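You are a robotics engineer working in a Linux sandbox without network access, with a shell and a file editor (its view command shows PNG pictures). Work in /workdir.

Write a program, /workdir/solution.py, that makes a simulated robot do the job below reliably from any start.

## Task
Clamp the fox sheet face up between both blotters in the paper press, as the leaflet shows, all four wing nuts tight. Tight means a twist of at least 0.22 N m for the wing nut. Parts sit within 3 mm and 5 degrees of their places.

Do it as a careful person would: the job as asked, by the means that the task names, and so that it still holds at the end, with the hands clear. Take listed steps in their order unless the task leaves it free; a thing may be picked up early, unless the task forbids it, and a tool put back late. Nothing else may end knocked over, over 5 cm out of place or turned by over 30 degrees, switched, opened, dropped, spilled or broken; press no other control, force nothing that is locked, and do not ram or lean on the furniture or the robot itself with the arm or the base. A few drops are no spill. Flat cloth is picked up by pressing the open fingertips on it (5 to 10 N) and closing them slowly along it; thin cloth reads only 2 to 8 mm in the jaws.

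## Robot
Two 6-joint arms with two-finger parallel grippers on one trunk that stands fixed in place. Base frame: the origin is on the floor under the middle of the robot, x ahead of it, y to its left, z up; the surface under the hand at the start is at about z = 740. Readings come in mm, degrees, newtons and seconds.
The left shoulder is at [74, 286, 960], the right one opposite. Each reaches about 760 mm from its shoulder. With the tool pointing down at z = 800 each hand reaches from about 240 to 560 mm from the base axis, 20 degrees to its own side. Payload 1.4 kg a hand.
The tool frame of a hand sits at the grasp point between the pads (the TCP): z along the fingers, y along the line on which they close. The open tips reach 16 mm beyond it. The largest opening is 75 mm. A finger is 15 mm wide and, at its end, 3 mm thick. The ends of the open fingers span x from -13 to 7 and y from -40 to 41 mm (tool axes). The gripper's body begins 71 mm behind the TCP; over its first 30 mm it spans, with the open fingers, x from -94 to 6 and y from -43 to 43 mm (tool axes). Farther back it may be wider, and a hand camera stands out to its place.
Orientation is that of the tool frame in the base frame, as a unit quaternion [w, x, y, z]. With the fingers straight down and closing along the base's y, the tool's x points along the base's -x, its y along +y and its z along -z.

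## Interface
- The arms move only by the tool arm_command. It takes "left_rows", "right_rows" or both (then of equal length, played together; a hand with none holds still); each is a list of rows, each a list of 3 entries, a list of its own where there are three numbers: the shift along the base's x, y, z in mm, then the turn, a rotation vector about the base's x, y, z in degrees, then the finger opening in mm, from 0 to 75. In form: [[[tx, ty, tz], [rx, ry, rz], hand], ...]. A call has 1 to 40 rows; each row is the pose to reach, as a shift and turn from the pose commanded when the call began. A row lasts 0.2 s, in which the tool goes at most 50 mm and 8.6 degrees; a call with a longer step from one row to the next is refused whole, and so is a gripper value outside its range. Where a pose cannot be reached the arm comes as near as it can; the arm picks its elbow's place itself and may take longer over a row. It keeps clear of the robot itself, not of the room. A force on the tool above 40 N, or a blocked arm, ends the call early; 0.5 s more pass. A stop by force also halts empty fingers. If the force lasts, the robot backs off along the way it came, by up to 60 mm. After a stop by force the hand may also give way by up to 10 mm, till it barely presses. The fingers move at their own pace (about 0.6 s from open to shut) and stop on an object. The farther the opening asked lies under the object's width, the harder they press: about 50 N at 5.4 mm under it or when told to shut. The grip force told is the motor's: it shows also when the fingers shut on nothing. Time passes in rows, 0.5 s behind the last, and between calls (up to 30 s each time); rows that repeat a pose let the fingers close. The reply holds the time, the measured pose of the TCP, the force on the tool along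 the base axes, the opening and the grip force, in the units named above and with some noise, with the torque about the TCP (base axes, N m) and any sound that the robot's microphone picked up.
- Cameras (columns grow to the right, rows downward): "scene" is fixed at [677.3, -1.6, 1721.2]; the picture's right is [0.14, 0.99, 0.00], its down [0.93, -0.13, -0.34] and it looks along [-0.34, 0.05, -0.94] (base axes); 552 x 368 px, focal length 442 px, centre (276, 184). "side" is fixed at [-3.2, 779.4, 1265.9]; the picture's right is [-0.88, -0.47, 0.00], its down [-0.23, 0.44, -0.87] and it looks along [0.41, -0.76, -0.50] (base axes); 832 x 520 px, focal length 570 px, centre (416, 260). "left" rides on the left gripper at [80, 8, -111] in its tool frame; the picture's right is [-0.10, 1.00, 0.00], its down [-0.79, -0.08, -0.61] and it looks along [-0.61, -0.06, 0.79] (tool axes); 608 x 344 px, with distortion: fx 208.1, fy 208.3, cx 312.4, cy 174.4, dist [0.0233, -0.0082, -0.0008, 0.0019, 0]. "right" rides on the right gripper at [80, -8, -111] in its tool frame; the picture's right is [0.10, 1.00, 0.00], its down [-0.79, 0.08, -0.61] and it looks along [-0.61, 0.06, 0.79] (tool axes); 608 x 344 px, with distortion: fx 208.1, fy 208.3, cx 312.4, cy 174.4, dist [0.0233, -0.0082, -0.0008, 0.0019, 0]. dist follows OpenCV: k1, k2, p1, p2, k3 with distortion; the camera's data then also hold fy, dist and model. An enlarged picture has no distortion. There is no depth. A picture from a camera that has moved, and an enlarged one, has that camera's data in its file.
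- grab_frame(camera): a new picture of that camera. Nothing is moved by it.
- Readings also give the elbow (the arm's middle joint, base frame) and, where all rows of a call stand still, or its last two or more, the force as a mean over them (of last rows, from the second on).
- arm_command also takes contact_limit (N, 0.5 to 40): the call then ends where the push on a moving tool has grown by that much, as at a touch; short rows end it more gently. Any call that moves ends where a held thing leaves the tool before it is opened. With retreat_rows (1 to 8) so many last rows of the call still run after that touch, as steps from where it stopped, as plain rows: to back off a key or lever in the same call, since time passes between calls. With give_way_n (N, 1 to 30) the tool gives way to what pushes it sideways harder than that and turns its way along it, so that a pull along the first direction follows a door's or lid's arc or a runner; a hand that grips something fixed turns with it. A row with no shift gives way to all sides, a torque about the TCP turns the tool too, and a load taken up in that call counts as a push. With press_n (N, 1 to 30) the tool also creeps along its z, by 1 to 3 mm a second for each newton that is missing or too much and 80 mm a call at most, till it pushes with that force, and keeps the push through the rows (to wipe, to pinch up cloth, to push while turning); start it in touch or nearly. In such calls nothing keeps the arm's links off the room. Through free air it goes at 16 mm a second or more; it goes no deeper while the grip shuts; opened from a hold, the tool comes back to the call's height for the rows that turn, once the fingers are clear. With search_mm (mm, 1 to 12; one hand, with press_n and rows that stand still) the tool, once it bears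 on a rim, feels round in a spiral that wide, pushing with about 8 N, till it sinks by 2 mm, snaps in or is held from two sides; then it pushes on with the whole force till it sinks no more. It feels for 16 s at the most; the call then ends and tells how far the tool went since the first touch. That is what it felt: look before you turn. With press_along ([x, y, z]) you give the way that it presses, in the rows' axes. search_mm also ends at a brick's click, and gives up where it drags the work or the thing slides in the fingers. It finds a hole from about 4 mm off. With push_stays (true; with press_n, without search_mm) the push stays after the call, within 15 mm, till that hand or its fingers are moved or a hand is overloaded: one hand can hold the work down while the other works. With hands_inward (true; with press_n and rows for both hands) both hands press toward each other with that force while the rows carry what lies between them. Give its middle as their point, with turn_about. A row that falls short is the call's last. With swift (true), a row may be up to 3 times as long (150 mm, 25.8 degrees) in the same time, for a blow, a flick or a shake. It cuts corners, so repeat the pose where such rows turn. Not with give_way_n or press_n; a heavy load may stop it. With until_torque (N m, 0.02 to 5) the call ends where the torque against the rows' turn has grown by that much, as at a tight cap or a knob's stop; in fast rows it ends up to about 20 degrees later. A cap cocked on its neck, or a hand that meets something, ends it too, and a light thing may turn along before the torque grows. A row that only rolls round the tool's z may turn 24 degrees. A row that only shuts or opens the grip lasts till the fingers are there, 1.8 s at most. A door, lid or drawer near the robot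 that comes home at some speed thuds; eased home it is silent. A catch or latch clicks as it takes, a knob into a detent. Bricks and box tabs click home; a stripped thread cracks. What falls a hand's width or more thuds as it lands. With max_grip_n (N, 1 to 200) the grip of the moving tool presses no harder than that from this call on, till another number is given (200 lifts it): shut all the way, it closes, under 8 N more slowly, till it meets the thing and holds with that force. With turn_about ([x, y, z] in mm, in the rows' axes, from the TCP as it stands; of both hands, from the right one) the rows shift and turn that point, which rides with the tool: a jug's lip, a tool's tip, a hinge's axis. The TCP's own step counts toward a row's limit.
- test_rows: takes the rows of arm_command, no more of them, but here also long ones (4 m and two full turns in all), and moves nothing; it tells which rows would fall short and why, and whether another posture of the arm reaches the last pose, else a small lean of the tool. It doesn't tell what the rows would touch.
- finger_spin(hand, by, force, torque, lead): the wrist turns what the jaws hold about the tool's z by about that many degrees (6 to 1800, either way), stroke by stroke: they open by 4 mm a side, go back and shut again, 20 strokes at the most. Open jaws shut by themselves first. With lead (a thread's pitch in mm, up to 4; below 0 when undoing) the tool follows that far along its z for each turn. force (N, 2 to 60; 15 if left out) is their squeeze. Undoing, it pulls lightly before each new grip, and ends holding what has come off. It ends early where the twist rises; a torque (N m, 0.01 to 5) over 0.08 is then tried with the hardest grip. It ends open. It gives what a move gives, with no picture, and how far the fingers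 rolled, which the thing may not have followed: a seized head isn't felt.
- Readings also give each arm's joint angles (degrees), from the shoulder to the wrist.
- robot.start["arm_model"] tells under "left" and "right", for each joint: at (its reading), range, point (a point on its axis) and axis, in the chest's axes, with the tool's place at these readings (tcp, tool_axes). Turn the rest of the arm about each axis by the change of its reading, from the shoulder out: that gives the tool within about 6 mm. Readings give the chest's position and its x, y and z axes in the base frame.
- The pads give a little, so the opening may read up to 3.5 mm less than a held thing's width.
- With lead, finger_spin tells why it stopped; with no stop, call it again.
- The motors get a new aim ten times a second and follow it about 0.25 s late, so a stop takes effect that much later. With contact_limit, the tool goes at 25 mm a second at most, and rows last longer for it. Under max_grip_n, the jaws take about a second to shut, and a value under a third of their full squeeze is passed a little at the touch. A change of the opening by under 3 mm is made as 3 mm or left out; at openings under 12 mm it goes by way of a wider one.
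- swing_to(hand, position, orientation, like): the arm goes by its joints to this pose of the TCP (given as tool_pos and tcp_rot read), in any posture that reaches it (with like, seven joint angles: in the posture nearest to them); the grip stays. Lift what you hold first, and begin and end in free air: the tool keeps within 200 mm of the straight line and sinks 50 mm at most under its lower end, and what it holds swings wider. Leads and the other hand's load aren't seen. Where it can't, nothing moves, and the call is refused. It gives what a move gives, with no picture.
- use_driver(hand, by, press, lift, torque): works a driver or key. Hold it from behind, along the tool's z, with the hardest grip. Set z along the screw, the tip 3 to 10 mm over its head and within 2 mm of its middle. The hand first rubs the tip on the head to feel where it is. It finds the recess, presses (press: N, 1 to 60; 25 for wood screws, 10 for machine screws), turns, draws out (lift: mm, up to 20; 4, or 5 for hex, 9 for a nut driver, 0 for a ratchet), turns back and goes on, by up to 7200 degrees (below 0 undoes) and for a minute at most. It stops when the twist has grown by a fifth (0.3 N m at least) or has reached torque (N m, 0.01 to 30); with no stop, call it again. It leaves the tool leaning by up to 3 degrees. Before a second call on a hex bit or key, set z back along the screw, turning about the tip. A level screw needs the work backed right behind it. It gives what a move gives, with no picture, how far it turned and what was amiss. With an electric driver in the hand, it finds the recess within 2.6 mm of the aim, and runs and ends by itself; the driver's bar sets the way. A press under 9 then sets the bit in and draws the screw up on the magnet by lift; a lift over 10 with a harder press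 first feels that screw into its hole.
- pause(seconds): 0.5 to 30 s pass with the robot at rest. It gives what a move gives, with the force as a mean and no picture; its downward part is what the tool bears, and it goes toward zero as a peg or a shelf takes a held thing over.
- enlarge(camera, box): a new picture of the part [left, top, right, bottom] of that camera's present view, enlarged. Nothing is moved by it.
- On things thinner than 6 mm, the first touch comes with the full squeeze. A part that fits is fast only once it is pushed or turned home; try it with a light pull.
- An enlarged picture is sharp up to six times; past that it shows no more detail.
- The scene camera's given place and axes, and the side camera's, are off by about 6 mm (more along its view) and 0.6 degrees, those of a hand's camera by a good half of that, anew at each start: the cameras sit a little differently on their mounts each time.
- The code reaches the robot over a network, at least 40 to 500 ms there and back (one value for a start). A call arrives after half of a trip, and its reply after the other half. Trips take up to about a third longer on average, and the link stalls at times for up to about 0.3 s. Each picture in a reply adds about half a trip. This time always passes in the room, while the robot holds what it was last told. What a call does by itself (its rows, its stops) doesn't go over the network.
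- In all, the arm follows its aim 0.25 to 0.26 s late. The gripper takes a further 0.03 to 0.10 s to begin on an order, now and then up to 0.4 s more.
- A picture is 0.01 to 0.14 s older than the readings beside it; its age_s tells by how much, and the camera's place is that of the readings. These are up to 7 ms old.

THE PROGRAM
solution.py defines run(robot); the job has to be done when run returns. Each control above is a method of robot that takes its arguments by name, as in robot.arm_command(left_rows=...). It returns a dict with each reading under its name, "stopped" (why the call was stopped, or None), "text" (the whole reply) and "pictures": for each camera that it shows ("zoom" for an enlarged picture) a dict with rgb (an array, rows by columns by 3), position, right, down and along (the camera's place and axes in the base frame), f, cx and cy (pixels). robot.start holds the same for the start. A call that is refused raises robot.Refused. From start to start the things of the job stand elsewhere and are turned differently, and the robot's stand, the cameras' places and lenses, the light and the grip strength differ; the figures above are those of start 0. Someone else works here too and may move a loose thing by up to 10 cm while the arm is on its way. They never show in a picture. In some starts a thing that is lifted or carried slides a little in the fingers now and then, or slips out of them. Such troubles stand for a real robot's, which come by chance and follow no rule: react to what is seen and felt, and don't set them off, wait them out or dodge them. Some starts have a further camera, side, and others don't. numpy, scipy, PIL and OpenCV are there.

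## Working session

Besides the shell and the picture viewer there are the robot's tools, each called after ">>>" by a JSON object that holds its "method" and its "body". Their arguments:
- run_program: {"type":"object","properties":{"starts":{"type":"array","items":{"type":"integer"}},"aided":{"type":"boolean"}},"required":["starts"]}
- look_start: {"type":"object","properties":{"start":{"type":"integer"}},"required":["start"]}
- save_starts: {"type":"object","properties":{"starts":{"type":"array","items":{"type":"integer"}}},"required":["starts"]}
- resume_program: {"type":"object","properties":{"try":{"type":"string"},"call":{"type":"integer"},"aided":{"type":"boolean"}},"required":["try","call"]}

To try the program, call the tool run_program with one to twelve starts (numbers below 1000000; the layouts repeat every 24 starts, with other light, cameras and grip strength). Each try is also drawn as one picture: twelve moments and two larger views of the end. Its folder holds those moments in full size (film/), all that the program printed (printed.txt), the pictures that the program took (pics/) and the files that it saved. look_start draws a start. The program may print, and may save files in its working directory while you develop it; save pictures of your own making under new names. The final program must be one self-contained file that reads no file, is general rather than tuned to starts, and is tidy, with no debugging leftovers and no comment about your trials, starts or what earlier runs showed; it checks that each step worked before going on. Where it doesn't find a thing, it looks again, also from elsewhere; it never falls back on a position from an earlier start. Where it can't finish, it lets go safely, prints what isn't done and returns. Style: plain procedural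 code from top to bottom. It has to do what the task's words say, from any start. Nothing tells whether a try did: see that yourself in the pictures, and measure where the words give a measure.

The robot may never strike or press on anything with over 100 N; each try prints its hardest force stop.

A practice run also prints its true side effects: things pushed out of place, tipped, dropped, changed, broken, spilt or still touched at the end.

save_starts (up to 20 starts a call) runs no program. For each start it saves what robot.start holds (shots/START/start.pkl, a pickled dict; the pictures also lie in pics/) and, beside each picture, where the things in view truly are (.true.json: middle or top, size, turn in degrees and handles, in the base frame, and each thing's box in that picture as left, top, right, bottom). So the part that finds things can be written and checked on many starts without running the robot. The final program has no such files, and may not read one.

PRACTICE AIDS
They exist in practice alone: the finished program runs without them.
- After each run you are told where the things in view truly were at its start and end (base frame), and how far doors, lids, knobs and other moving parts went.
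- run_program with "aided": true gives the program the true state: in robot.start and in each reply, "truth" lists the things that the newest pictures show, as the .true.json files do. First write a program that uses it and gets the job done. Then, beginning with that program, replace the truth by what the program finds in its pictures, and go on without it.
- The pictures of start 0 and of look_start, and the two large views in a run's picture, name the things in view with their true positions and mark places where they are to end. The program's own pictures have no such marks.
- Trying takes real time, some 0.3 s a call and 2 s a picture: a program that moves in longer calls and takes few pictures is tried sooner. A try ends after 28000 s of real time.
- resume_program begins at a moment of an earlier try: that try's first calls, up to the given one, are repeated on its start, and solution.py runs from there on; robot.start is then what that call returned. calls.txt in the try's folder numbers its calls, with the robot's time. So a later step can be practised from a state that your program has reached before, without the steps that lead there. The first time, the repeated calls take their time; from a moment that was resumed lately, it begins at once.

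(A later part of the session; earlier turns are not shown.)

```bash
cd /workdir && cat src/e_survey.py src/f_cal.py src/g_grip.py
```

```text
# ---------------------------------------------------------------- finding the things

MAP = np.stack(np.meshgrid(np.arange(180, 820, 2.0), np.arange(-600, 820, 2.0), indexing="ij"), -1)
# Where the sheets stand in their rack, in the order in which they are laid.
SLOTS = [(BLOTTER, 2, 67), (FOX, 49, 57.5), (BLOTTER, -48, 67)]


def new_part(kind, T, state="loose"):
    return SimpleNamespace(kind=kind, T=T, state=state, offset=np.zeros(3))


def box_of(part):
    return part.T @ flat(*part.kind.middle), part.kind.half


def stud_foot(i):
    return apply(job.base, STUDS[i])


def obstacles():
    """Boxes (pose, half sizes) round everything that the arms must keep clear of."""
    if not job.surveyed:
        return {"unknown": (flat(750, 0, 750), (500, 1200, 130))}
    boxes = {"table": (job.board @ flat(200, 0, -58), (410, 1200, 50)),
             "board": (job.board @ flat(0, 0, -20), (*BOARD, 20)),
             "leaflet": (job.board @ pose(rot(Y, 31), [255, 60, 120]), (6, 270, 165)),
             "shirts": (job.board @ flat(100, -850, 40), (250, 380, 60)),
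             "base": (job.base @ flat(0, 0, -11), (*PRESS, 11)),
             "rack": (job.rack @ flat(0, 0, 14), (50, 70, 14))}
    for i, stud in enumerate(STUDS):
        boxes["stud%d" % i] = (job.base @ flat(*stud + STUD_HEIGHT / 2 * Z), (4, 4, STUD_HEIGHT / 2))
    if job.plate.state != "held":
        boxes["plate"] = (job.plate.T @ flat(0, 0, PLATE_THICK / 2), (*PRESS, PLATE_THICK / 2))
        boxes["handle"] = (job.plate.T @ flat(0, 0, HANDLE_TOP / 2), (*HANDLE, HANDLE_TOP / 2))
    for part in job.sheets + job.washers + job.nuts:
        if part.state != "held":
            boxes[name_of(part)] = box_of(part)
    return boxes


def name_of(part):
    return "handle" if part is job.plate else "part%d" % id(part)


def map_points(z):
    return np.dstack([MAP, np.full(MAP.shape[:2], z)])


def top_down(view, z):
    """The view drawn as a map of the level z, and which of the map's cells it shows."""
    return sample(view.image, project(view, map_points(z))), in_sight(view, map_points(z))


def masked_mean(values, mask, kernel):
    total, weight = (cv2.filter2D(a.astype("f4"), -1, kernel.astype("f4"), borderType=cv2.BORDER_CONSTANT)
                     for a in (values * mask, mask))
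    return total / np.maximum(weight, 0.5 * kernel.sum())


def peaks(score, apart, count):
    """Map cells of the highest scores, at least so many mm apart."""
    score, cells = score.copy(), []
    for _ in range(count):
        cell = np.unravel_index(score.argmax(), score.shape)
        if score[cell] > 0:
            cells.append(cell)
        score[np.linalg.norm(MAP - MAP[cell], axis=2) < apart] = 0
    return cells


def rectangles(evidence, half, z, yaws, allowed, count):
    """Poses of the rectangles that best match a map of evidence for (1) and against (-1) them."""
    reach = 2 * int(np.hypot(*half) / 2) + 20
    offsets = np.stack(np.meshgrid(*[np.arange(-reach, reach + 1, 2.0)] * 2, indexing="ij"), -1)
    scores = []
    for yaw in yaws:
        beyond = (np.abs(offsets @ rot(Z, yaw)[:2, :2]) - half).max(-1)
        kernel = np.where(beyond < 0, 1, -1.0 * (beyond < 18)).astype("f4")
        scores.append(cv2.filter2D(evidence.astype("f4"), -1, kernel, borderType=cv2.BORDER_CONSTANT))
    scores = np.array(scores)
    return [flat(*MAP[cell], z, yaws[scores[:, cell[0], cell[1]].argmax()])
            for cell in peaks(scores.max(0) * allowed, 150, count)]


def over_board(points, margin):
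    return (np.abs(apply(inv(job.board), points)[..., :2]) < np.add(BOARD, margin)).all(-1)


def find_board(view):
    image, shown = top_down(view, BOARD_Z)
    bare = shown & (woody(image) < 0.2) & (bluish(image) < 0.2) & (image[..., 1] > 30)
    near = (np.abs(MAP - [490, 100]) < [200, 350]).all(-1)
    table, board = np.percentile(greenness(image)[bare & near], [15, 85])
    evidence = (2 * ramp(greenness(image), table, board) - 1) * bare
    boards = rectangles(evidence, BOARD, BOARD_Z, np.arange(-8, 8.1, 1), near, 1)
    if not boards:
        raise Trouble("the drawing board was not found")
    rim = [along_sides(corners(BOARD), 40) + (green_inside,)]
    job.board = fit(view, boards[0], rim, [10, 10, 0.01, 0.01, 0.01, 2], [6, 4, 2])[0]


def wooden_rectangles(view):
    image, shown = top_down(view, 762)
    wood = np.maximum(woody(image), bluish(image) * (job.sheets[0].state == "laid"))
    evidence = (2 * wood - 1) * shown * (apply(inv(job.board), map_points(762))[..., 0] > -BOARD[0] - 25)
    return rectangles(evidence, PRESS, 762, np.arange(0, 180, 5), over_board(map_points(762), 60), 3)


def whole_board(margin):
    return apply(job.board, corners(np.add(BOARD, margin)))


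def locate_base(view, guess, reach):
    return locate(view, BASE, swivelled(guess, (0, -4, 4)), reach, [30, 30, 30, 5, 5, 5])


def locate_plate(view, guess, reach):
    """The plate as it lies like the guess, or tilted from that where this fits clearly better."""
    guesses = nudged(best_overlaps(view, PLATE, swivelled(guess, (0, -4, 4)), reach)[0])
    level, level_fit = best_fit(view, PLATE, guesses, 5, [30, 30, 3, 0.3, 0.3, 5], 0.94)
    tilted, tilted_fit = best_fit(view, PLATE, [level] + guesses, 5, [30, 30, 4, 3, 3, 5], max(0.85, level_fit - 0.02))
    return (tilted, tilted_fit) if tilted_fit > level_fit + 0.03 else (level, level_fit)


def find_base(view):
    for T in wooden_rectangles(view):
        close = scene_view(apply(T, corners(PRESS)), 35)
        base, found = locate_base(close, levelled(T, BASE_Z), 30)
        show("base", close, T[:3, 3], found)  # DEV
        if found > 0.6:
            return base
    return None


def find_plate(view):
    """The plate on the board or, once it is laid, on the press."""
    laid = job.plate.state == "laid"
    for T in wooden_rectangles(view):
        if laid or np.linalg.norm((T - job.base)[:2, 3]) > 120:
            close = scene_view(apply(T, corners(PRESS)), 35)
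            plate, found = locate_plate(close, levelled(T, job.plate.T[2, 3] if laid else BOARD_Z), 30)
            show("plate", close, T[:3, 3], found)  # DEV
            if found > 0.55:
                return plate
    return None


def slot_pose(rack, index):
    kind, y, z = SLOTS[index]
    return rack @ pose(rot(X, 2 if kind is FOX else -2) @ np.c_[-X, Z, Y], [0, y, z])


def find_rack(view):
    """Finds the rack by the blotters that stand in it; returns its pose or None."""
    standing = [i for i in (0, 2) if job.sheets[i].state == "racked"]
    blotters = make_kind([apply(slot_pose(np.eye(4), i), BLOTTER.body[0]) for i in standing], bluish, blue_inside, 5)
    image, shown = top_down(view, 830)
    allowed = shown & over_board(map_points(830), 30) & (box_distance(job.base, (*PRESS, 99), map_points(830)) > 30)
    for cell in peaks(cv2.GaussianBlur((bluish(image) * allowed).astype("f4"), (0, 0), 20), 100, 2):
        guesses = [flat(*MAP[cell], BOARD_Z, yaw) @ flat(*-blotters.middle * [1, 1, 0]) for yaw in range(-24, 25, 4)]
        close = scene_view(apply(guesses[6], np.vstack(blotters.body)), 45)
        rack, found = locate(close, blotters, guesses, 45, [30, 30, 2, 1, 1, 5])
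        show("rack", close, rack[:3, 3], heading(rack[:3, 0]), found)  # DEV
        if found > 0.35:
            return levelled(rack, BOARD_Z)
    return None


def hidden_by_things(view, z, on_plate):
    """Which cells of the map of the level z are covered by the large things or hidden behind them."""
    bodies = [apply(job.plate.T, PLATE.body[1]), apply(job.rack, block((70, 70), 0, 28))]
    bodies += [apply(sheet.T, sheet.kind.body[0]) for sheet in job.sheets if sheet.state == "racked"]
    bodies += [apply(job.base, cylinder(20, 0, 45) + stud) for stud in STUDS]
    bodies += [] if on_plate else [apply(job.base, BASE.body[0]), apply(job.plate.T, PLATE.body[0])]
    mask = np.zeros(view.image.shape[:2], "u1")
    for body in bodies + view.screens:
        if apply(inv(view.T), body)[:, 2].min() > 20:
            cv2.fillConvexPoly(mask, cv2.convexHull(project(view, body).astype("i4")), 1)
    return sample(mask.astype("f4"), project(view, map_points(z))) > 0.1


def over_plate(points):
    return (np.abs(apply(inv(job.plate.T), points)[..., :2]) < PRESS).all(-1)


def resting_poses(kind, x, y):
    """The ways in which a nut or a washer can lie at this place, and how far a fit may leave them."""
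    level = BOARD_Z if over_board([x, y, BOARD_Z], 0) else TABLE_Z
    if over_plate([x, y, BOARD_Z]):
        level = job.plate.T[2, 3] + PLATE_THICK
    if kind is NUT:
        upright = [flat(x, y, level, yaw) for yaw in range(0, 180, 15)]
        lying = [flat(x, y, level + 8, yaw) @ pose(rot(X, -90), -10 * Y) for yaw in range(0, 360, 15)]
        return upright + lying, [20, 20, 1.5, 4, 4, 15]
    beyond = np.abs(apply(inv(job.board), [x, y, BOARD_Z])[:2]) - BOARD
    if abs(beyond.max()) > 14 or level > BOARD_Z:
        return [flat(x, y, level + 4)], [20, 20, 1.5, 2, 2, 1]
    poses = [flat(x, y, BOARD_Z + 4), flat(x, y, TABLE_Z + 4)]
    for axis in np.flatnonzero(beyond > -14):
        downhill = job.board[:3, axis] * np.sign(([x, y, BOARD_Z] - job.board[:3, 3]) @ job.board[:3, axis])
        poses += [pose(rot(np.cross(Z, downhill), tilt), [x, y, BOARD_Z + 1.5]) for tilt in (22, 40)]
    return poses, [20, 20, 1.5, 10, 10, 10]


def find_small(view, look, kind, parts, on_plate=False):
    """Adds to the parts the loose nuts or washers that the view shows, each confirmed by a closer look."""
    z = job.plate.T[2, 3] + PLATE_THICK + 6 if on_plate else BOARD_Z + 6
    image, shown = top_down(view, z)
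    shown &= ~hidden_by_things(view, z, on_plate) & (over_plate(map_points(z)) == on_plate)
    radius = np.hypot(*np.mgrid[-30:31:2, -30:31:2])
    inner = 10 if kind is WASHER else 14
    values = kind.likeness(image)
    score = (masked_mean(values, shown, radius < inner)
             - masked_mean(values, shown, (radius > inner + 4) & (radius < inner + 12)))
    if kind is WASHER and not on_plate:
        score *= 1 - ramp(cv2.blur(brassy(image).astype("f4"), (9, 9)), 0.05, 0.2)
    local = apply(inv(job.board), map_points(z))
    allowed = shown & over_board(map_points(z), 130) & (local[..., 0] > -BOARD[0] - 45) & (local[..., 0] < BOARD[0] + 22)
    for cell in peaks((score - 0.08) * allowed, 20, 9):
        if len(parts) == 4:
            break
        if any(np.linalg.norm(MAP[cell] - box_of(part)[0][:2, 3]) < 14 for part in parts):
            continue
        guesses, spread = resting_poses(kind, *MAP[cell])
        close = look([*MAP[cell], z], 35)
        T, found = locate(close, kind, guesses, 14, spread, 4)
        show("small", close, MAP[cell], score[cell], T[:3, 3], tilt_of(T), found)  # DEV
        if found > 0.55 and all(np.linalg.norm(T[:3, 3] - part.T[:3, 3]) > 12 for part in parts):
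            parts.append(new_part(kind, T))


def viewpoints():
    """Wide views of the board, each with a way to look closer: from the fixed camera, then from the hands."""
    for _ in range(2):
        yield scene_view(whole_board(100), 0), scene_view
    for arm, y in ((job.arms[0], 430), (job.arms[0], 130), (job.arms[1], -130), (job.arms[1], -330)):
        if not arm.held:
            travel(arm, pose(pointing_down(0, -20), [370, y, 960]), 75)
            yield hand_view(arm, whole_board(100), 0), lambda points, pad: hand_view(arm, points, pad)
            park(arm)


def search(finder, name):
    for view, _ in viewpoints():
        T = finder(view)
        if T is not None:
            return T
    raise Trouble("the %s was not found" % name)


def search_small(kind, parts, everywhere):
    """Finds the loose washers or nuts anew."""
    parts[:] = [part for part in parts if part.state != "loose"]
    for view, look in viewpoints():
        for on_plate in (False, True):
            if len(parts) < 4:
                find_small(view, look, kind, parts, on_plate)
        if len(parts) == 4 or not everywhere:
            return


def press_parts():
    return [part for part in job.sheets + [job.plate] + job.washers + job.nuts if part.state in ("laid", "on")]


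def press_is_at(base):
    """Notes a new place of the base and of all that is on it; the base looks the same from both ends."""
    base = base @ flat(0, 0, 0, 180 * (base[:3, 0] @ job.base[:3, 0] < 0))
    for part in press_parts():
        part.T = base @ inv(job.base) @ part.T
    job.base = base


def level_camera():
    """Finds the board and the base, and corrects the fixed camera so that the base is level and at its height."""
    find_board(scene_view(map_points(BOARD_Z)[::30, ::30], 0))
    base = search(find_base, "press base")
    job.base = levelled(base, BASE_Z)
    job.scene_pose = job.base @ inv(base) @ job.scene_pose
    find_board(scene_view(whole_board(100), 0))


def survey():
    """Finds all the things where they are now."""
    for arm in job.arms:
        park(arm)
    if job.base is None:
        level_camera()
    elif job.plate.state == "laid":
        plate = levelled(search(find_plate, "press"), BASE_Z)
        press_is_at(plate)
    else:
        press_is_at(levelled(search(find_base, "press base"), BASE_Z))
    if job.plate.state == "loose":
        job.plate.T = search(find_plate, "plate")
    if job.sheets[2].state == "racked":
        job.rack = search(find_rack, "rack of sheets")
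    for i, sheet in enumerate(job.sheets):
        sheet.T = slot_pose(job.rack, i) if sheet.state == "racked" else sheet.T
    search_small(WASHER, job.washers, job.plate.state == "laid")
    search_small(NUT, job.nuts, job.plate.state == "laid")
    job.surveyed = True


# ---------------------------------------------------------------- calibration

def finger_edges():
    """The outlines of the fully open fingers as the hand's camera sees them."""
    rim = np.array([[5, 17.8, -35], [5.5, 7.45, -11.4], [5.5, 2.55, 15.5], [5.5, 0, 15.5],
                    [-5.8, -0.2, 16], [-30, 0.5, -11]]) + 37.5 * Y
    P, D = along_sides(rim, 7, closed=False)
    return [(P, D, dark_inside), (P * [1, -1, 1], D * [-1, 1, -1], dark_inside)]


def calibration_poses(arm):
    """A few widely different postures from which the hand's camera sees the press base."""
    options = []
    for distance in (240, 310, 380, 450):
        for yaw, lean, sway in itertools.product(range(-150, 151, 25), (-15, 5, 25), (-30, -15, 0, 15, 30)):
            R = rot(X, sway) @ pointing_down(yaw, lean)
            sight = R @ [-0.45, 0, 0.89]
            T = pose(R, job.base[:3, 3] - distance * sight - R @ arm.mount[:3, 3])
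            q, room = joints_for(arm, T)
            if sight[2] < -0.58 and room > 4 and clearance(arm_balls(arm, q, 75)) > 45:
                options.append((q, T))
        if distance > 300 and len(options) > 20:
            break
    if len(options) < 5:
        raise Trouble("the %s hand cannot look at the press base" % arm.name)
    scale = np.array([1, 1, 1, 1.5, 1.5, 0.6])
    chosen = [min(options, key=lambda o: o[0][5])]
    while len(chosen) < 5:
        chosen.append(max(options, key=lambda o: min(np.linalg.norm((o[0] - c[0]) * scale) for c in chosen)))
    return sorted(chosen, key=lambda o: o[0][5])


def solve_errors(arm, sightings, mounts):
    """Fits the arm's errors to where its camera truly was, and to where that sees the fingertips."""
    tips = np.median([apply(inv(M), [0, 0, 10]) for M in mounts], axis=0) if mounts else None

    def misses(errors):
        arm.errors = errors
        mount = camera_mount(arm)
        terms = [between(true_pose(arm, q, play), camera @ inv(mount)) / ([0.8] * 3 + [0.15] * 3)
                 for q, play, camera in sightings]
        if mounts:
            terms.append((apply(mount, tips) - [0, 0, 10]) / 0.05)
        return np.concatenate(terms + [errors / ERROR_SPREAD])

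    result = least_squares(misses, arm.errors, x_scale=ERROR_SPREAD, loss="soft_l1", f_scale=3, ftol=1e-4)
    arm.errors = result.x
    log("cal", arm.name, len(sightings), len(mounts), result.x, "rms", np.sqrt(np.mean(result.fun ** 2)))  # DEV


def calibrate(arm):
    sightings, mounts = [], []
    fingertips = [[6, 45, 16], [6, -45, 16], [6, 55, -30], [6, -55, -30]]
    for q, T in calibration_poses(arm):
        travel(arm, T if joints_for(arm, T)[1] > 0 else true_pose(arm, q), 75)
        note(job.robot.pause(seconds=0.5))
        view = hand_view(arm, np.vstack([apply(job.base, corners(PRESS)), apply(tool_pose(arm), fingertips)]), 15)
        seen, found = locate_base(view, job.base, 55)
        show("cal", view, found)  # DEV
        if found > 0.5:
            sightings.append((arm.q, arm.play, job.base @ inv(seen) @ view.T))
        view.T, view.screens = arm.mount, []
        seen, found = fit(view, np.eye(4), finger_edges(), [6, 6, 6, 0.3, 0.3, 0.3], [16, 10, 6, 3, 2])
        log("tips", between(np.eye(4), seen), found)  # DEV
        if found > 0.7:
            mounts.append(inv(seen) @ arm.mount)
        if len(sightings) == 1:
            solve_errors(arm, sightings, mounts)
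    if len(sightings) < 3 or not mounts:
        raise Trouble("the %s hand's camera could not be calibrated" % arm.name)
    solve_errors(arm, sightings, mounts)


# ---------------------------------------------------------------- taking and holding

TIP_CORNERS = np.array([[6.0, 0, 17], [-5.5, 0, 17]])


def tips_round(point, R, level):
    """The tool pose with the very ends of the fingers round the point and down on the level."""
    T = pose(R, point - R @ [0.3 + 4 * -R[2, 0], 0, 13])
    return shifted(T, (level - apply(T, TIP_CORNERS)[:, 2].min()) * Z)


def room_along(arm, poses):
    return min(joints_for(arm, T)[1] for T in poses)


def room_for(arm, T, opening, skip, load=None, lift=45):
    """How much room to spare the hand has at T and above it; the fingers' ends may be on the surface."""
    q, room = joints_for(arm, T)
    if room > 1:
        room = min(room, joints_for(arm, shifted(T, lift * Z))[1] + 1)
    if room <= 1:
        return room - 1
    balls = arm_balls(arm, q, opening, load)
    ends = np.linalg.norm(balls[:, :3] - apply(T, 17 * Z), axis=1) < opening / 2 + 22
    floors = ("table", "board", "base", "plate")
    return min(room - 1, clearance(balls[~ends], skip) - 5, 2 * clearance(balls[ends], tuple(skip) + floors) - 3,
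               4 * clearance(balls[ends] + [0, 0, 7, 0], skip) - 6)


def look_at(arm, part, spread, reach=18, guesses=None):
    """Finds a loose part anew with the hand's camera."""
    view = hand_view(arm, apply(part.T, np.vstack(part.kind.body)), reach + 4)
    T, found = locate(view, part.kind, guesses or [part.T], reach, spread)
    show("look", view, between(part.T, T), found)  # DEV
    if found < 0.5:
        raise Trouble("a part is not where it was seen")
    part.T = T


def rise(arm, height, speed=15):
    return glide(arm, shifted(tool_pose(arm), height * Z), speed=speed)


def push(arm, shift, speed=4):
    """Shifts the commanded pose, whatever the tool meets: the soft arm then presses or drags."""
    count = int(np.linalg.norm(shift) / speed) + 1
    return checked(send(arm, [shifted(arm.command, shift * (i + 1) / count) for i in range(count)]))


def bear_down(arm, T, depth=4):
    """Goes straight to T and on downward until the soft arm rests lightly on what is there."""
    checked(glide(arm, T, shifted(T, -depth * Z), speed=7))
    for _ in range(4):
        before = tool_pose(arm)[2, 3]
        if before > T[2, 3] - depth + 3.5 and arm.force[2] > 2.5:
            return
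        push(arm, -3 * Z)
        log("bear", tool_pose(arm)[2, 3] - T[2, 3], arm.force)  # DEV
        if before - tool_pose(arm)[2, 3] < 0.6:
            return


def take_hold(arm, part, width, slack=3.5):
    """Shuts the fingers on a part and notes how it lies in the hand."""
    gap = fingers(arm, 0)
    log("gap", gap, width)  # DEV
    if not width - slack - 1 < gap < width + 1.5:
        raise Trouble("the fingers did not close on the part as they should")
    arm.held, arm.hold, part.state = part, inv(tool_pose(arm)) @ part.T, "held"
    carry(arm, arm.hold)


def carry(arm, hold):
    half = arm.held.kind.half
    step = max(8, half.max() / 4)
    points = box_points(np.maximum(half - 3, 0), step) + arm.held.kind.middle
    arm.hold, arm.load = hold, np.c_[apply(hold, points), np.full(len(points), 3.0)]


def holder_of(part):
    return next(arm for arm in job.arms if arm.held is part)


def let_go(arm, opening, state="loose"):
    fingers(arm, opening)
    if arm.held:
        arm.held.T, arm.held.state = tool_pose(arm) @ arm.hold, state
    arm.held = arm.hold = arm.load = None
```

```bash
cd /workdir && cat src/h_sheets.py src/i_plate.py
```

```text
# ---------------------------------------------------------------- sheets

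SHEET_OPENING, SHEET_BITE, SLIDING_OPENING = 26, 28, 14
# Let go at this tilt, a sheet is neither drawn along by the finger nor pushed away by it.
NEUTRAL_TILT = 36
# How far the command lies below a sheet that is slid; the lowest one drags the most.
SLIDING_DEPTH = (10, 7, 7)


def stack_height(count):
    return sum(2 * sheet.kind.half[2] for sheet in job.sheets[:count])


def sheet_places(index):
    """The poses that the sheet may have on the base; a blotter may lie either way up."""
    kind = job.sheets[index].kind
    return [job.base @ flat(0, 0, stack_height(index) + kind.half[2], yaw) @ pose(rot(Y, flip), 0 * Z)
            for yaw in (0, 180) for flip in ((0,) if kind is FOX else (0, 180))]


def propped(place, kind, tilt):
    """The sheet with its far edge at its place and its held edge raised."""
    return turned(place, apply(place, -kind.half[1] * Y), unit(np.cross(place[:3, 1], Z)), tilt)


def sheet_grip(kind, side, lean):
    """The tool in the sheet's axes, holding the middle of its top edge."""
    R = np.c_[side * X, side * Z, -Y] @ rot(Y, -lean)
    return pose(R, (kind.half[1] - SHEET_BITE) * Y - R @ (16 * Z))


def easing_down(place, kind, hold, tilt):
    """The opening, and the tool poses, in which the lower finger lets the sheet's edge sink and leaves it."""
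    R = (propped(place, kind, tilt) @ inv(hold))[:3, :3]
    width, back, up_finger = 2 * kind.half[1], place[:3, 1], propped(place, kind, tilt)[:3, 1]
    last = np.degrees((15 + 12 * up_finger[2]) / width)
    opening = min(74, 2 * width * np.sin(np.radians(tilt - last - 2)))
    first = tilt - np.degrees(np.arcsin(opening / 2 / width))
    tip = [0, -np.sign(R[2, 1]) * opening / 2, 16]
    bite = kind.half[1] - apply(inv(hold), 16 * Z)[1]
    edges = [(apply(propped(place, kind, a), kind.half[1] * Y), depth)
             for a, depth in zip(np.linspace(first, last, 4), np.linspace(bite - 6, 12, 4))]
    poses = [pose(R, edge - depth * up_finger - R @ tip) for edge, depth in edges[1:]]
    return opening, poses + [shifted(poses[-1], 22 * back), shifted(poses[-1], 22 * back + 30 * Z)]


def plan_laying(arm, index, grip):
    """The rating, the place and the tilt for each way to lay a sheet that is held so."""
    kind, options = job.sheets[index].kind, []
    skip = [name_of(other) for other in job.sheets[:index + 1]]
    for place in sheet_places(index):
        for tilt in sorted(range(28, 70, 4), key=lambda tilt: abs(tilt - NEUTRAL_TILT)):
            held = propped(place, kind, tilt) @ grip
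            opening, poses = easing_down(place, kind, inv(grip), tilt)
            room = room_along(arm, [held, shifted(held, 30 * Z)] + poses)
            if (room > 2 and posture_ok(arm, held, 4, 8, skip)
                    and all(posture_ok(arm, T, opening, 8, skip + ["base"]) for T in poses[2:])):
                options.append((min(room, 8) - abs(tilt - NEUTRAL_TILT), place, tilt))
                break
    return options


def plan_sheet(index):
    """The arm and the grip that lay this sheet best, with room to spare."""
    sheet, options = job.sheets[index], []
    skip = [name_of(other) for other in job.sheets[:index + 1]]
    for arm, side, lean in itertools.product(job.arms, (1, -1), (-12, 0, 12, 24, 36)):
        grip = sheet_grip(sheet.kind, side, lean)
        room = room_along(arm, [sheet.T @ grip, shifted(sheet.T @ grip, 50 * Z)])
        if room > 2 and posture_ok(arm, sheet.T @ grip, SHEET_OPENING, 6, skip):
            options += [(rating + min(room - 8, 0) - abs(lean) / 4 - 2 * arm.side, arm, grip)
                        for rating, _, _ in plan_laying(arm, index, grip)]
    if not options:
        raise Trouble("no hand can bring the sheet to the press")
    return max(options, key=lambda o: o[0])[1:]


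def take_sheet(arm, sheet, grip):
    above = shifted(sheet.T @ grip, 50 * Z)
    beside = shifted(above, 55 * sheet.T[:3, 2])
    travel(arm, beside if posture_ok(arm, beside, SHEET_OPENING, 10) else above, SHEET_OPENING)
    view = hand_view(arm, apply(sheet.T, sheet.kind.body[0]), 15)
    view.screens.append(apply(sheet.T, block((56, 18), 0, 12) - (sheet.kind.half[1] - 9) * Y))
    guesses = [shifted(sheet.T, aside * sheet.T[:3, 2]) for aside in (0, 5, -5, 10, -10)]
    T, found = best_fit(view, sheet.kind, guesses, 5, [6, 6, 2, 1, 0.7, 3])
    show("sheet", view, between(sheet.T, T), found)  # DEV
    if found < 0.4:
        raise Trouble("a sheet is not where it was seen")
    sheet.T = T
    checked(glide(arm, shifted(T @ grip, 50 * Z), shifted(T @ grip, 38 * Z)))
    settle(arm, shifted(T @ grip, 38 * Z), 2.5)
    checked(glide(arm, T @ grip, speed=10))
    settle(arm, T @ grip, 1.2)
    take_hold(arm, sheet, 2 * sheet.kind.half[2])
    checked(rise(arm, 50, 12))


def see_held_sheet(arm):
    """Measures how the sheet lies in the hand; along its line of sight the camera tells little."""
    sheet, expected = arm.held, tool_pose(arm) @ arm.hold
    view = scene_view(apply(expected, sheet.kind.body[0]), 25)
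    guesses = [expected @ flat(0, slid, 0) for slid in (0, -8, -16)]
    T, found = best_fit(view, sheet.kind, guesses, 6, [5, 5, 0.02, 1, 1, 3])
    show("held", view, between(expected, T), found)  # DEV
    if found < 0.45:
        raise Trouble("the sheet is not in the hand as it was")
    sight = unit(T[:3, 3] - view.T[:3, 3])
    off_plane = (T[:3, 3] - expected[:3, 3]) @ expected[:3, 2]
    carry(arm, inv(tool_pose(arm)) @ shifted(T, -0.7 * sight * off_plane / (sight @ expected[:3, 2])))


def check_base(arm):
    """Makes sure with the fixed camera that the base, as far as it shows, still stands where it did."""
    view = scene_view(apply(job.base, corners(PRESS)), 15)
    view.screens += [apply(tool_pose(arm) @ arm.hold, piece) for piece in arm.held.kind.body]
    rim = make_kind(BASE.body, woody, any_edge, 8, BASE.marks)
    T, found = fit(view, job.base, rim, [3, 3, 0.02, 0.02, 0.02, 1], [8, 5, 3])
    show("base", view, between(job.base, T), found)  # DEV
    if found < 0.25 or np.linalg.norm(between(job.base, T)) > 3.5:
        raise Trouble("the base is not where it was")


def lay_sheet(arm, index):
    """Holds the sheet's far edge just over its line, lets the near edge down and draws the finger out."""
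    sheet, options = arm.held, plan_laying(arm, index, inv(arm.hold))
    if not options:
        raise Trouble("the hand cannot lay the sheet as it holds it")
    _, place, tilt = max(options, key=lambda o: o[0])
    log("PLAN", arm.name, tilt, inv(arm.hold)[:3, 2])  # DEV
    wanted = propped(place, sheet.kind, tilt)
    travel(arm, shifted(wanted, 30 * Z) @ inv(arm.hold))
    see_held_sheet(arm)
    check_base(arm)
    T = shifted(wanted, 11 * Z) @ inv(arm.hold)
    checked(glide(arm, T, speed=10))
    settle(arm, T, 1.2, 3)
    see_held_sheet(arm)
    checked(glide(arm, shifted(wanted, 2.5 * Z) @ inv(arm.hold), speed=4))
    log("touch", between(wanted, tool_pose(arm) @ arm.hold), arm.force)  # DEV
    opening, poses = easing_down(place, sheet.kind, arm.hold, tilt)
    let_go(arm, opening, "laid")
    sheet.T = place
    checked(glide(arm, *poses, speed=10))
    park(arm)


def sheet_offset(index, reach):
    """How far a laid sheet is from its place, in the base's axes: shift in x and y, and turn.

    The upper blotter shows a clear edge only where it juts over the lower one, elsewhere a faint shade.
    """
    sheet = job.sheets[index]
    level = job.base @ flat(0, 0, stack_height(index + 1) - sheet.kind.half[2])
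    view = scene_view(apply(level, corners(sheet.kind.half)), 35)
    P, D = along_sides(corners(sheet.kind.half), 30)
    normals = np.cross(D, Z)
    levers = np.c_[normals[:, :2], np.radians(np.cross(P, normals)[:, 2])]
    shown = in_sight(view, apply(level, P)) & uncovered(view.T[:3, 3], apply(level, P), view.screens, 4)

    def seen(rule):
        expected, span = level @ flat(*sheet.offset[:2], 0, sheet.offset[2]), reach * pixels_per_mm(view, level)
        spots, _, strength = find_edges(view, expected, P, D, rule, span)
        job.last_fit = view, spots, strength * shown, strength * shown  # DEV
        jut = ((apply(inv(level), back_project(view, spots, level[2, 3])) - P) * normals).sum(1)
        return jut, strength * shown / max(shown.sum(), 40)

    clear_jut, clear = seen(blue_outside if sheet.kind is FOX else blue_inside)
    faint_jut, faint = seen(shaded_outside) if index == 2 else (0, 0 * clear)
    beneath = levers @ job.sheets[0].offset if index == 2 else -99
    best = sheet.offset
    for step, count in ((1, reach), (0.15, 8)):
        shifts = np.arange(-count, count + 1) * step
        trials = best + np.array(list(itertools.product(shifts, shifts, np.arange(-8, 9) * step * 0.6)))
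        juts = trials @ levers.T
        score = (np.exp(-((np.maximum(juts, beneath) - clear_jut) / (0.6 + step)) ** 2 / 2) @ clear
                 + (np.exp(-((juts - faint_jut) / (0.6 + step)) ** 2 / 2) * (juts < beneath - 1)) @ faint / 2)
        best = trials[np.argmax(score - 0.002 * np.linalg.norm(trials - sheet.offset, axis=1))]
    show("laid", view, index, best, score.max(), shown.sum())  # DEV
    if score.max() < 0.3:
        raise Trouble("a sheet is not on the base")
    sheet.offset, sheet.T = best, level @ flat(*best[:2], 0, best[2])
    return best


def sliding_pose(sheet, shift):
    """The arm and the tool pose that put the fingertips on a laid sheet and hide little of its outline."""
    options, skip = [], [name_of(other) for other in job.sheets if other.state == "laid"]
    outline = apply(sheet.T, along_sides(corners(sheet.kind.half), 8)[0])
    spots = apply(sheet.T, corners((30, 18), sheet.kind.half[2]))
    for arm, lean, yaw in itertools.product(job.arms, (0, 8, 16, 24), range(0, 360, 20)):
        spot = min(spots, key=lambda spot: np.linalg.norm(spot - arm.root))
        R = rot(np.cross(unit((spot - arm.root) * [1, 1, 0]), Z), lean) @ pointing_down(yaw)
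        T = tips_round(spot, R, spot[2])
        q, room = joints_for(arm, T)
        room = min(room, joints_for(arm, shifted(T, shift + 20 * unit(shift)))[1])
        if room > 4 and room_for(arm, T, SLIDING_OPENING, skip, lift=25) > 0:
            shown = uncovered(job.scene_pose[:3, 3], outline, arm_bodies(arm, q), 4).reshape(2, 2, -1)
            options.append((min(room, 15) - lean / 3 - 20 * abs(R[2, 1]) + 2 * shown.sum((0, 2)).min()
                            - np.linalg.norm(spot - arm.root) / 20, arm, T))
    if not options:
        raise Trouble("no hand can reach a sheet that is out of place")
    return max(options, key=lambda o: o[0])[1:]


def slide_sheet(index):
    """Presses the fingertips on a laid sheet and draws it toward its place under the fixed camera.

    The soft arm first takes up a lead of some centimetres, which is given back before it lifts off.
    """
    sheet = job.sheets[index]
    way = -unit(sheet.offset[:2])
    ahead, left = job.base[:3, :2] @ way, -sheet.offset[:2] @ way
    arm, T = sliding_pose(sheet, left * ahead)
    log("slide with", arm.name, T[:3, 2], T[:3, 0], sheet.offset)  # DEV
    travel(arm, shifted(T, 18 * Z), SLIDING_OPENING)
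    bear_down(arm, T, 2)
    pressed = shifted(tool_pose(arm), -SLIDING_DEPTH[index] * Z)
    checked(glide(arm, pressed, shifted(pressed, ahead), speed=4))
    trace = []  # DEV
    for _ in range(30):
        before, left = left, -sheet_offset(index, 6)[:2] @ way
        trace.append(round(float(left), 1))  # DEV
        if left < 0.5:
            break
        push(arm, np.clip(0.7 * left, 1 if before - left > 0.3 else 2, 5) * ahead, 1.5)
    log("slid", trace, sheet.offset)  # DEV
    checked(send(arm, [shifted(forward(arm, arm.q), -4 * Z)]))
    checked(rise(arm, 25, 8))
    park(arm)


def true_up(index):
    """Measures a laid sheet and slides it to its place where that is needed."""
    for tolerance in (1.5, 1.5, 1.8, 2, 2.2):
        if np.hypot(*sheet_offset(index, 24)[:2]) < tolerance:
            return
        slide_sheet(index)
        rel("blotter", "fox sheet")  # DEV
    if np.hypot(*sheet_offset(index, 10)[:2]) > 3:
        raise Trouble("a sheet could not be brought to its place")


def stack_sheets():
    for index, sheet in enumerate(job.sheets):
        if sheet.state == "racked":
            arm, grip = plan_sheet(index)
            take_sheet(arm, sheet, grip)
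        if sheet.state == "held":
            lay_sheet(holder_of(sheet), index)
            rel("blotter", "fox sheet"); snapshot("laid%d" % index)  # DEV
        if index == job.stacked:
            true_up(index)
            if index == 1:
                sheet_offset(0, 10)
            job.stacked += 1
    rel("blotter", "fox sheet"); snapshot("sheets")  # DEV


# ---------------------------------------------------------------- plate

HANDLE_OPENING, PLATE_WEIGHT = 50, 3.6


def plate_place():
    return job.base @ flat(0, 0, stack_height(3))


def handle_grips():
    """Tool poses in the plate's axes that hold the handle over the middle, each with its lean."""
    grips = []
    for yaw, lean in itertools.product((0, 180), range(-20, 51, 5)):
        R = pointing_down(yaw, lean)
        T = pose(R, 27 * Z - R @ [-2, 0, 5])
        grips.append((shifted(T, max(0, PLATE_THICK + 4 - apply(T, TIP_CORNERS)[:, 2].min()) * Z), lean))
    return grips


def plan_plate():
    """The arm and the grip with which the plate can be both taken and laid."""
    options = []
    for arm, (grip, lean), yaw in itertools.product(job.arms, handle_grips(), (0, 180)):
        place = plate_place() @ flat(0, 0, 0, yaw)
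        ends = [job.plate.T @ grip, place @ grip]
        room = room_along(arm, ends + [shifted(T, 75 * Z) for T in ends])
        if room > 1 and all(posture_ok(arm, T, HANDLE_OPENING, 1, ["handle", "plate"]) for T in ends):
            options.append((min(room, 18) - abs(lean) / 4, arm, grip))
    if not options:
        raise Trouble("no hand can bring the plate to the press")
    log("plate room", max(o[0] for o in options))  # DEV
    return max(options, key=lambda o: o[0])[1:]


def take_handle(arm, grip):
    travel(arm, shifted(job.plate.T @ grip, 45 * Z), HANDLE_OPENING)
    view = hand_view(arm, apply(job.plate.T, corners(PRESS)), 30)
    seen, found = locate_plate(view, job.plate.T, 20)
    show("plate", view, between(job.plate.T, seen), found)  # DEV
    if found < 0.45:
        raise Trouble("the plate is not where it was seen")
    job.plate.T = seen
    settle(arm, shifted(seen @ grip, 45 * Z), 3)
    checked(glide(arm, seen @ grip, speed=10))
    settle(arm, seen @ grip, 1.5)
    take_hold(arm, job.plate, 2 * HANDLE[1])


def see_plate_in_hand(arm):
    """Measures with the hand's camera how the plate hangs in the fingers."""
    expected = tool_pose(arm) @ arm.hold
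    view = hand_view(arm, apply(expected, corners(PRESS)), 20)
    guesses = [turned(expected, tool_pose(arm)[:3, 3], expected[:3, 1], a) for a in (0, 3, -3, 7, -7)]
    T, found = best_fit(view, PLATE, guesses, 4, [3, 3, 3, 3, 3, 1])
    show("inhand", view, between(expected, T), found)  # DEV
    if found < 0.45:
        raise Trouble("the plate is not in the hand as it was")
    carry(arm, inv(tool_pose(arm)) @ T)


def see_held_plate(arm, reach):
    """Measures with the fixed camera where the plate hangs over the base."""
    expected = tool_pose(arm) @ arm.hold
    view = scene_view(apply(expected, corners(PRESS)), 25)
    T, found = best_fit(view, PLATE, nudged(expected), reach, [10, 10, 0.02, 0.02, 0.02, 3], 0.88)
    show("plate", view, between(expected, T), found)  # DEV
    if found < 0.45:
        raise Trouble("the plate is not in the hand as it was")
    carry(arm, inv(tool_pose(arm)) @ T)


def wiggle(arm, radius, twist, sink, rows=16):
    """Circles the commanded pose outward and back to the middle, turning to and fro and sinking."""
    commands = []
    for i in range(1, rows + 1):
        size, phase = np.sin(np.pi * i / rows), i * np.pi / 3
        shift = [size * radius * np.cos(phase), size * radius * np.sin(phase), -sink * min(1, 2 * i / rows)]
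        commands.append(twisted(arm.command, np.r_[shift, 0, 0, size * twist * np.sin(0.63 * phase)]))
    return checked(send(arm, commands))


def height_over(arm, place):
    return (tool_pose(arm) @ arm.hold)[2, 3] - place[2, 3]


def lower_plate(arm, place):
    """Brings the plate's holes over the studs and lets it down on them; tells whether it went on."""
    tips = STUD_HEIGHT - stack_height(3)
    above = shifted(place, (tips + 6) * Z)
    for _ in range(4):
        settle(arm, above @ inv(arm.hold), 0.8, 4)
        see_held_plate(arm, 5)
        off = between(tool_pose(arm) @ arm.hold, above)
        log("hover", off, arm.sag)  # DEV
        if np.hypot(*off[:2]) < 1 and abs(off[5]) < 0.5:
            break
    checked(glide(arm, shifted(place, (tips - 6) * Z) @ inv(arm.hold), speed=3))
    for radius in (3, 5, 8):
        log("lower", height_over(arm, place) - tips, arm.force)  # DEV
        if height_over(arm, place) < tips - 8:
            break
        wiggle(arm, radius, radius / 3, 5)
    log("lower", height_over(arm, place) - tips, arm.force)  # DEV
    if height_over(arm, place) > tips - 8:
        checked(rise(arm, 15, 5))
        return False
    arm.burden = 0 * Z
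    push(arm, -(height_over(arm, place) + 12) * Z, 3)
    for _ in range(4):
        before = height_over(arm, place)
        wiggle(arm, 2, 0.5, 5, 8)
        log("seat", height_over(arm, place), arm.force)  # DEV
        if before - height_over(arm, place) < 0.7 and before < 4:
            return True
    arm.burden = -PLATE_WEIGHT * Z
    checked(rise(arm, tips + 10, 5))
    return False


def take_plate():
    arm, grip = plan_plate()
    log("PLAN", arm.name, grip[:3, 2])  # DEV
    take_handle(arm, grip)
    arm.burden = -PLATE_WEIGHT * Z
    lifted = shifted(tool_pose(arm), 70 * Z)
    checked(glide(arm, lifted, speed=10))
    settle(arm, lifted, 4)
    see_plate_in_hand(arm)


def put_plate_back(arm):
    """Sets the held plate down where it was taken."""
    T = levelled(job.plate.T, job.plate.T[2, 3]) @ inv(arm.hold)
    if between(T, tool_pose(arm))[2] > 10:
        travel(arm, shifted(T, 50 * Z), speed=30)
    checked(glide(arm, T, speed=6))
    arm.burden, arm.sag = 0 * Z, np.zeros(6)
    bear_down(arm, T, 2)
    let_go(arm, HANDLE_OPENING)


def lay_plate():
    if job.plate.state == "laid":
        return
    take_plate()
    arm = holder_of(job.plate)
    place = max((plate_place() @ flat(0, 0, 0, yaw) for yaw in (0, 180)),
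                key=lambda place: room_along(arm, [shifted(place, z * Z) @ inv(arm.hold) for z in (0, 60)]))
    travel(arm, shifted(place, 60 * Z) @ inv(arm.hold), speed=30)
    see_held_plate(arm, 12)
    checked(glide(arm, shifted(place, 40 * Z) @ inv(arm.hold), speed=8))
    if not any(lower_plate(arm, place) for _ in range(3)):
        raise Trouble("the plate does not go on the studs")
    arm.sag = np.zeros(6)
    checked(send(arm, [forward(arm, arm.q)]))
    let_go(arm, HANDLE_OPENING, "laid")
    job.plate.T = place
    checked(rise(arm, 45))
    park(arm)
    rel("blotter", "press plate"); snapshot("plate")  # DEV
```

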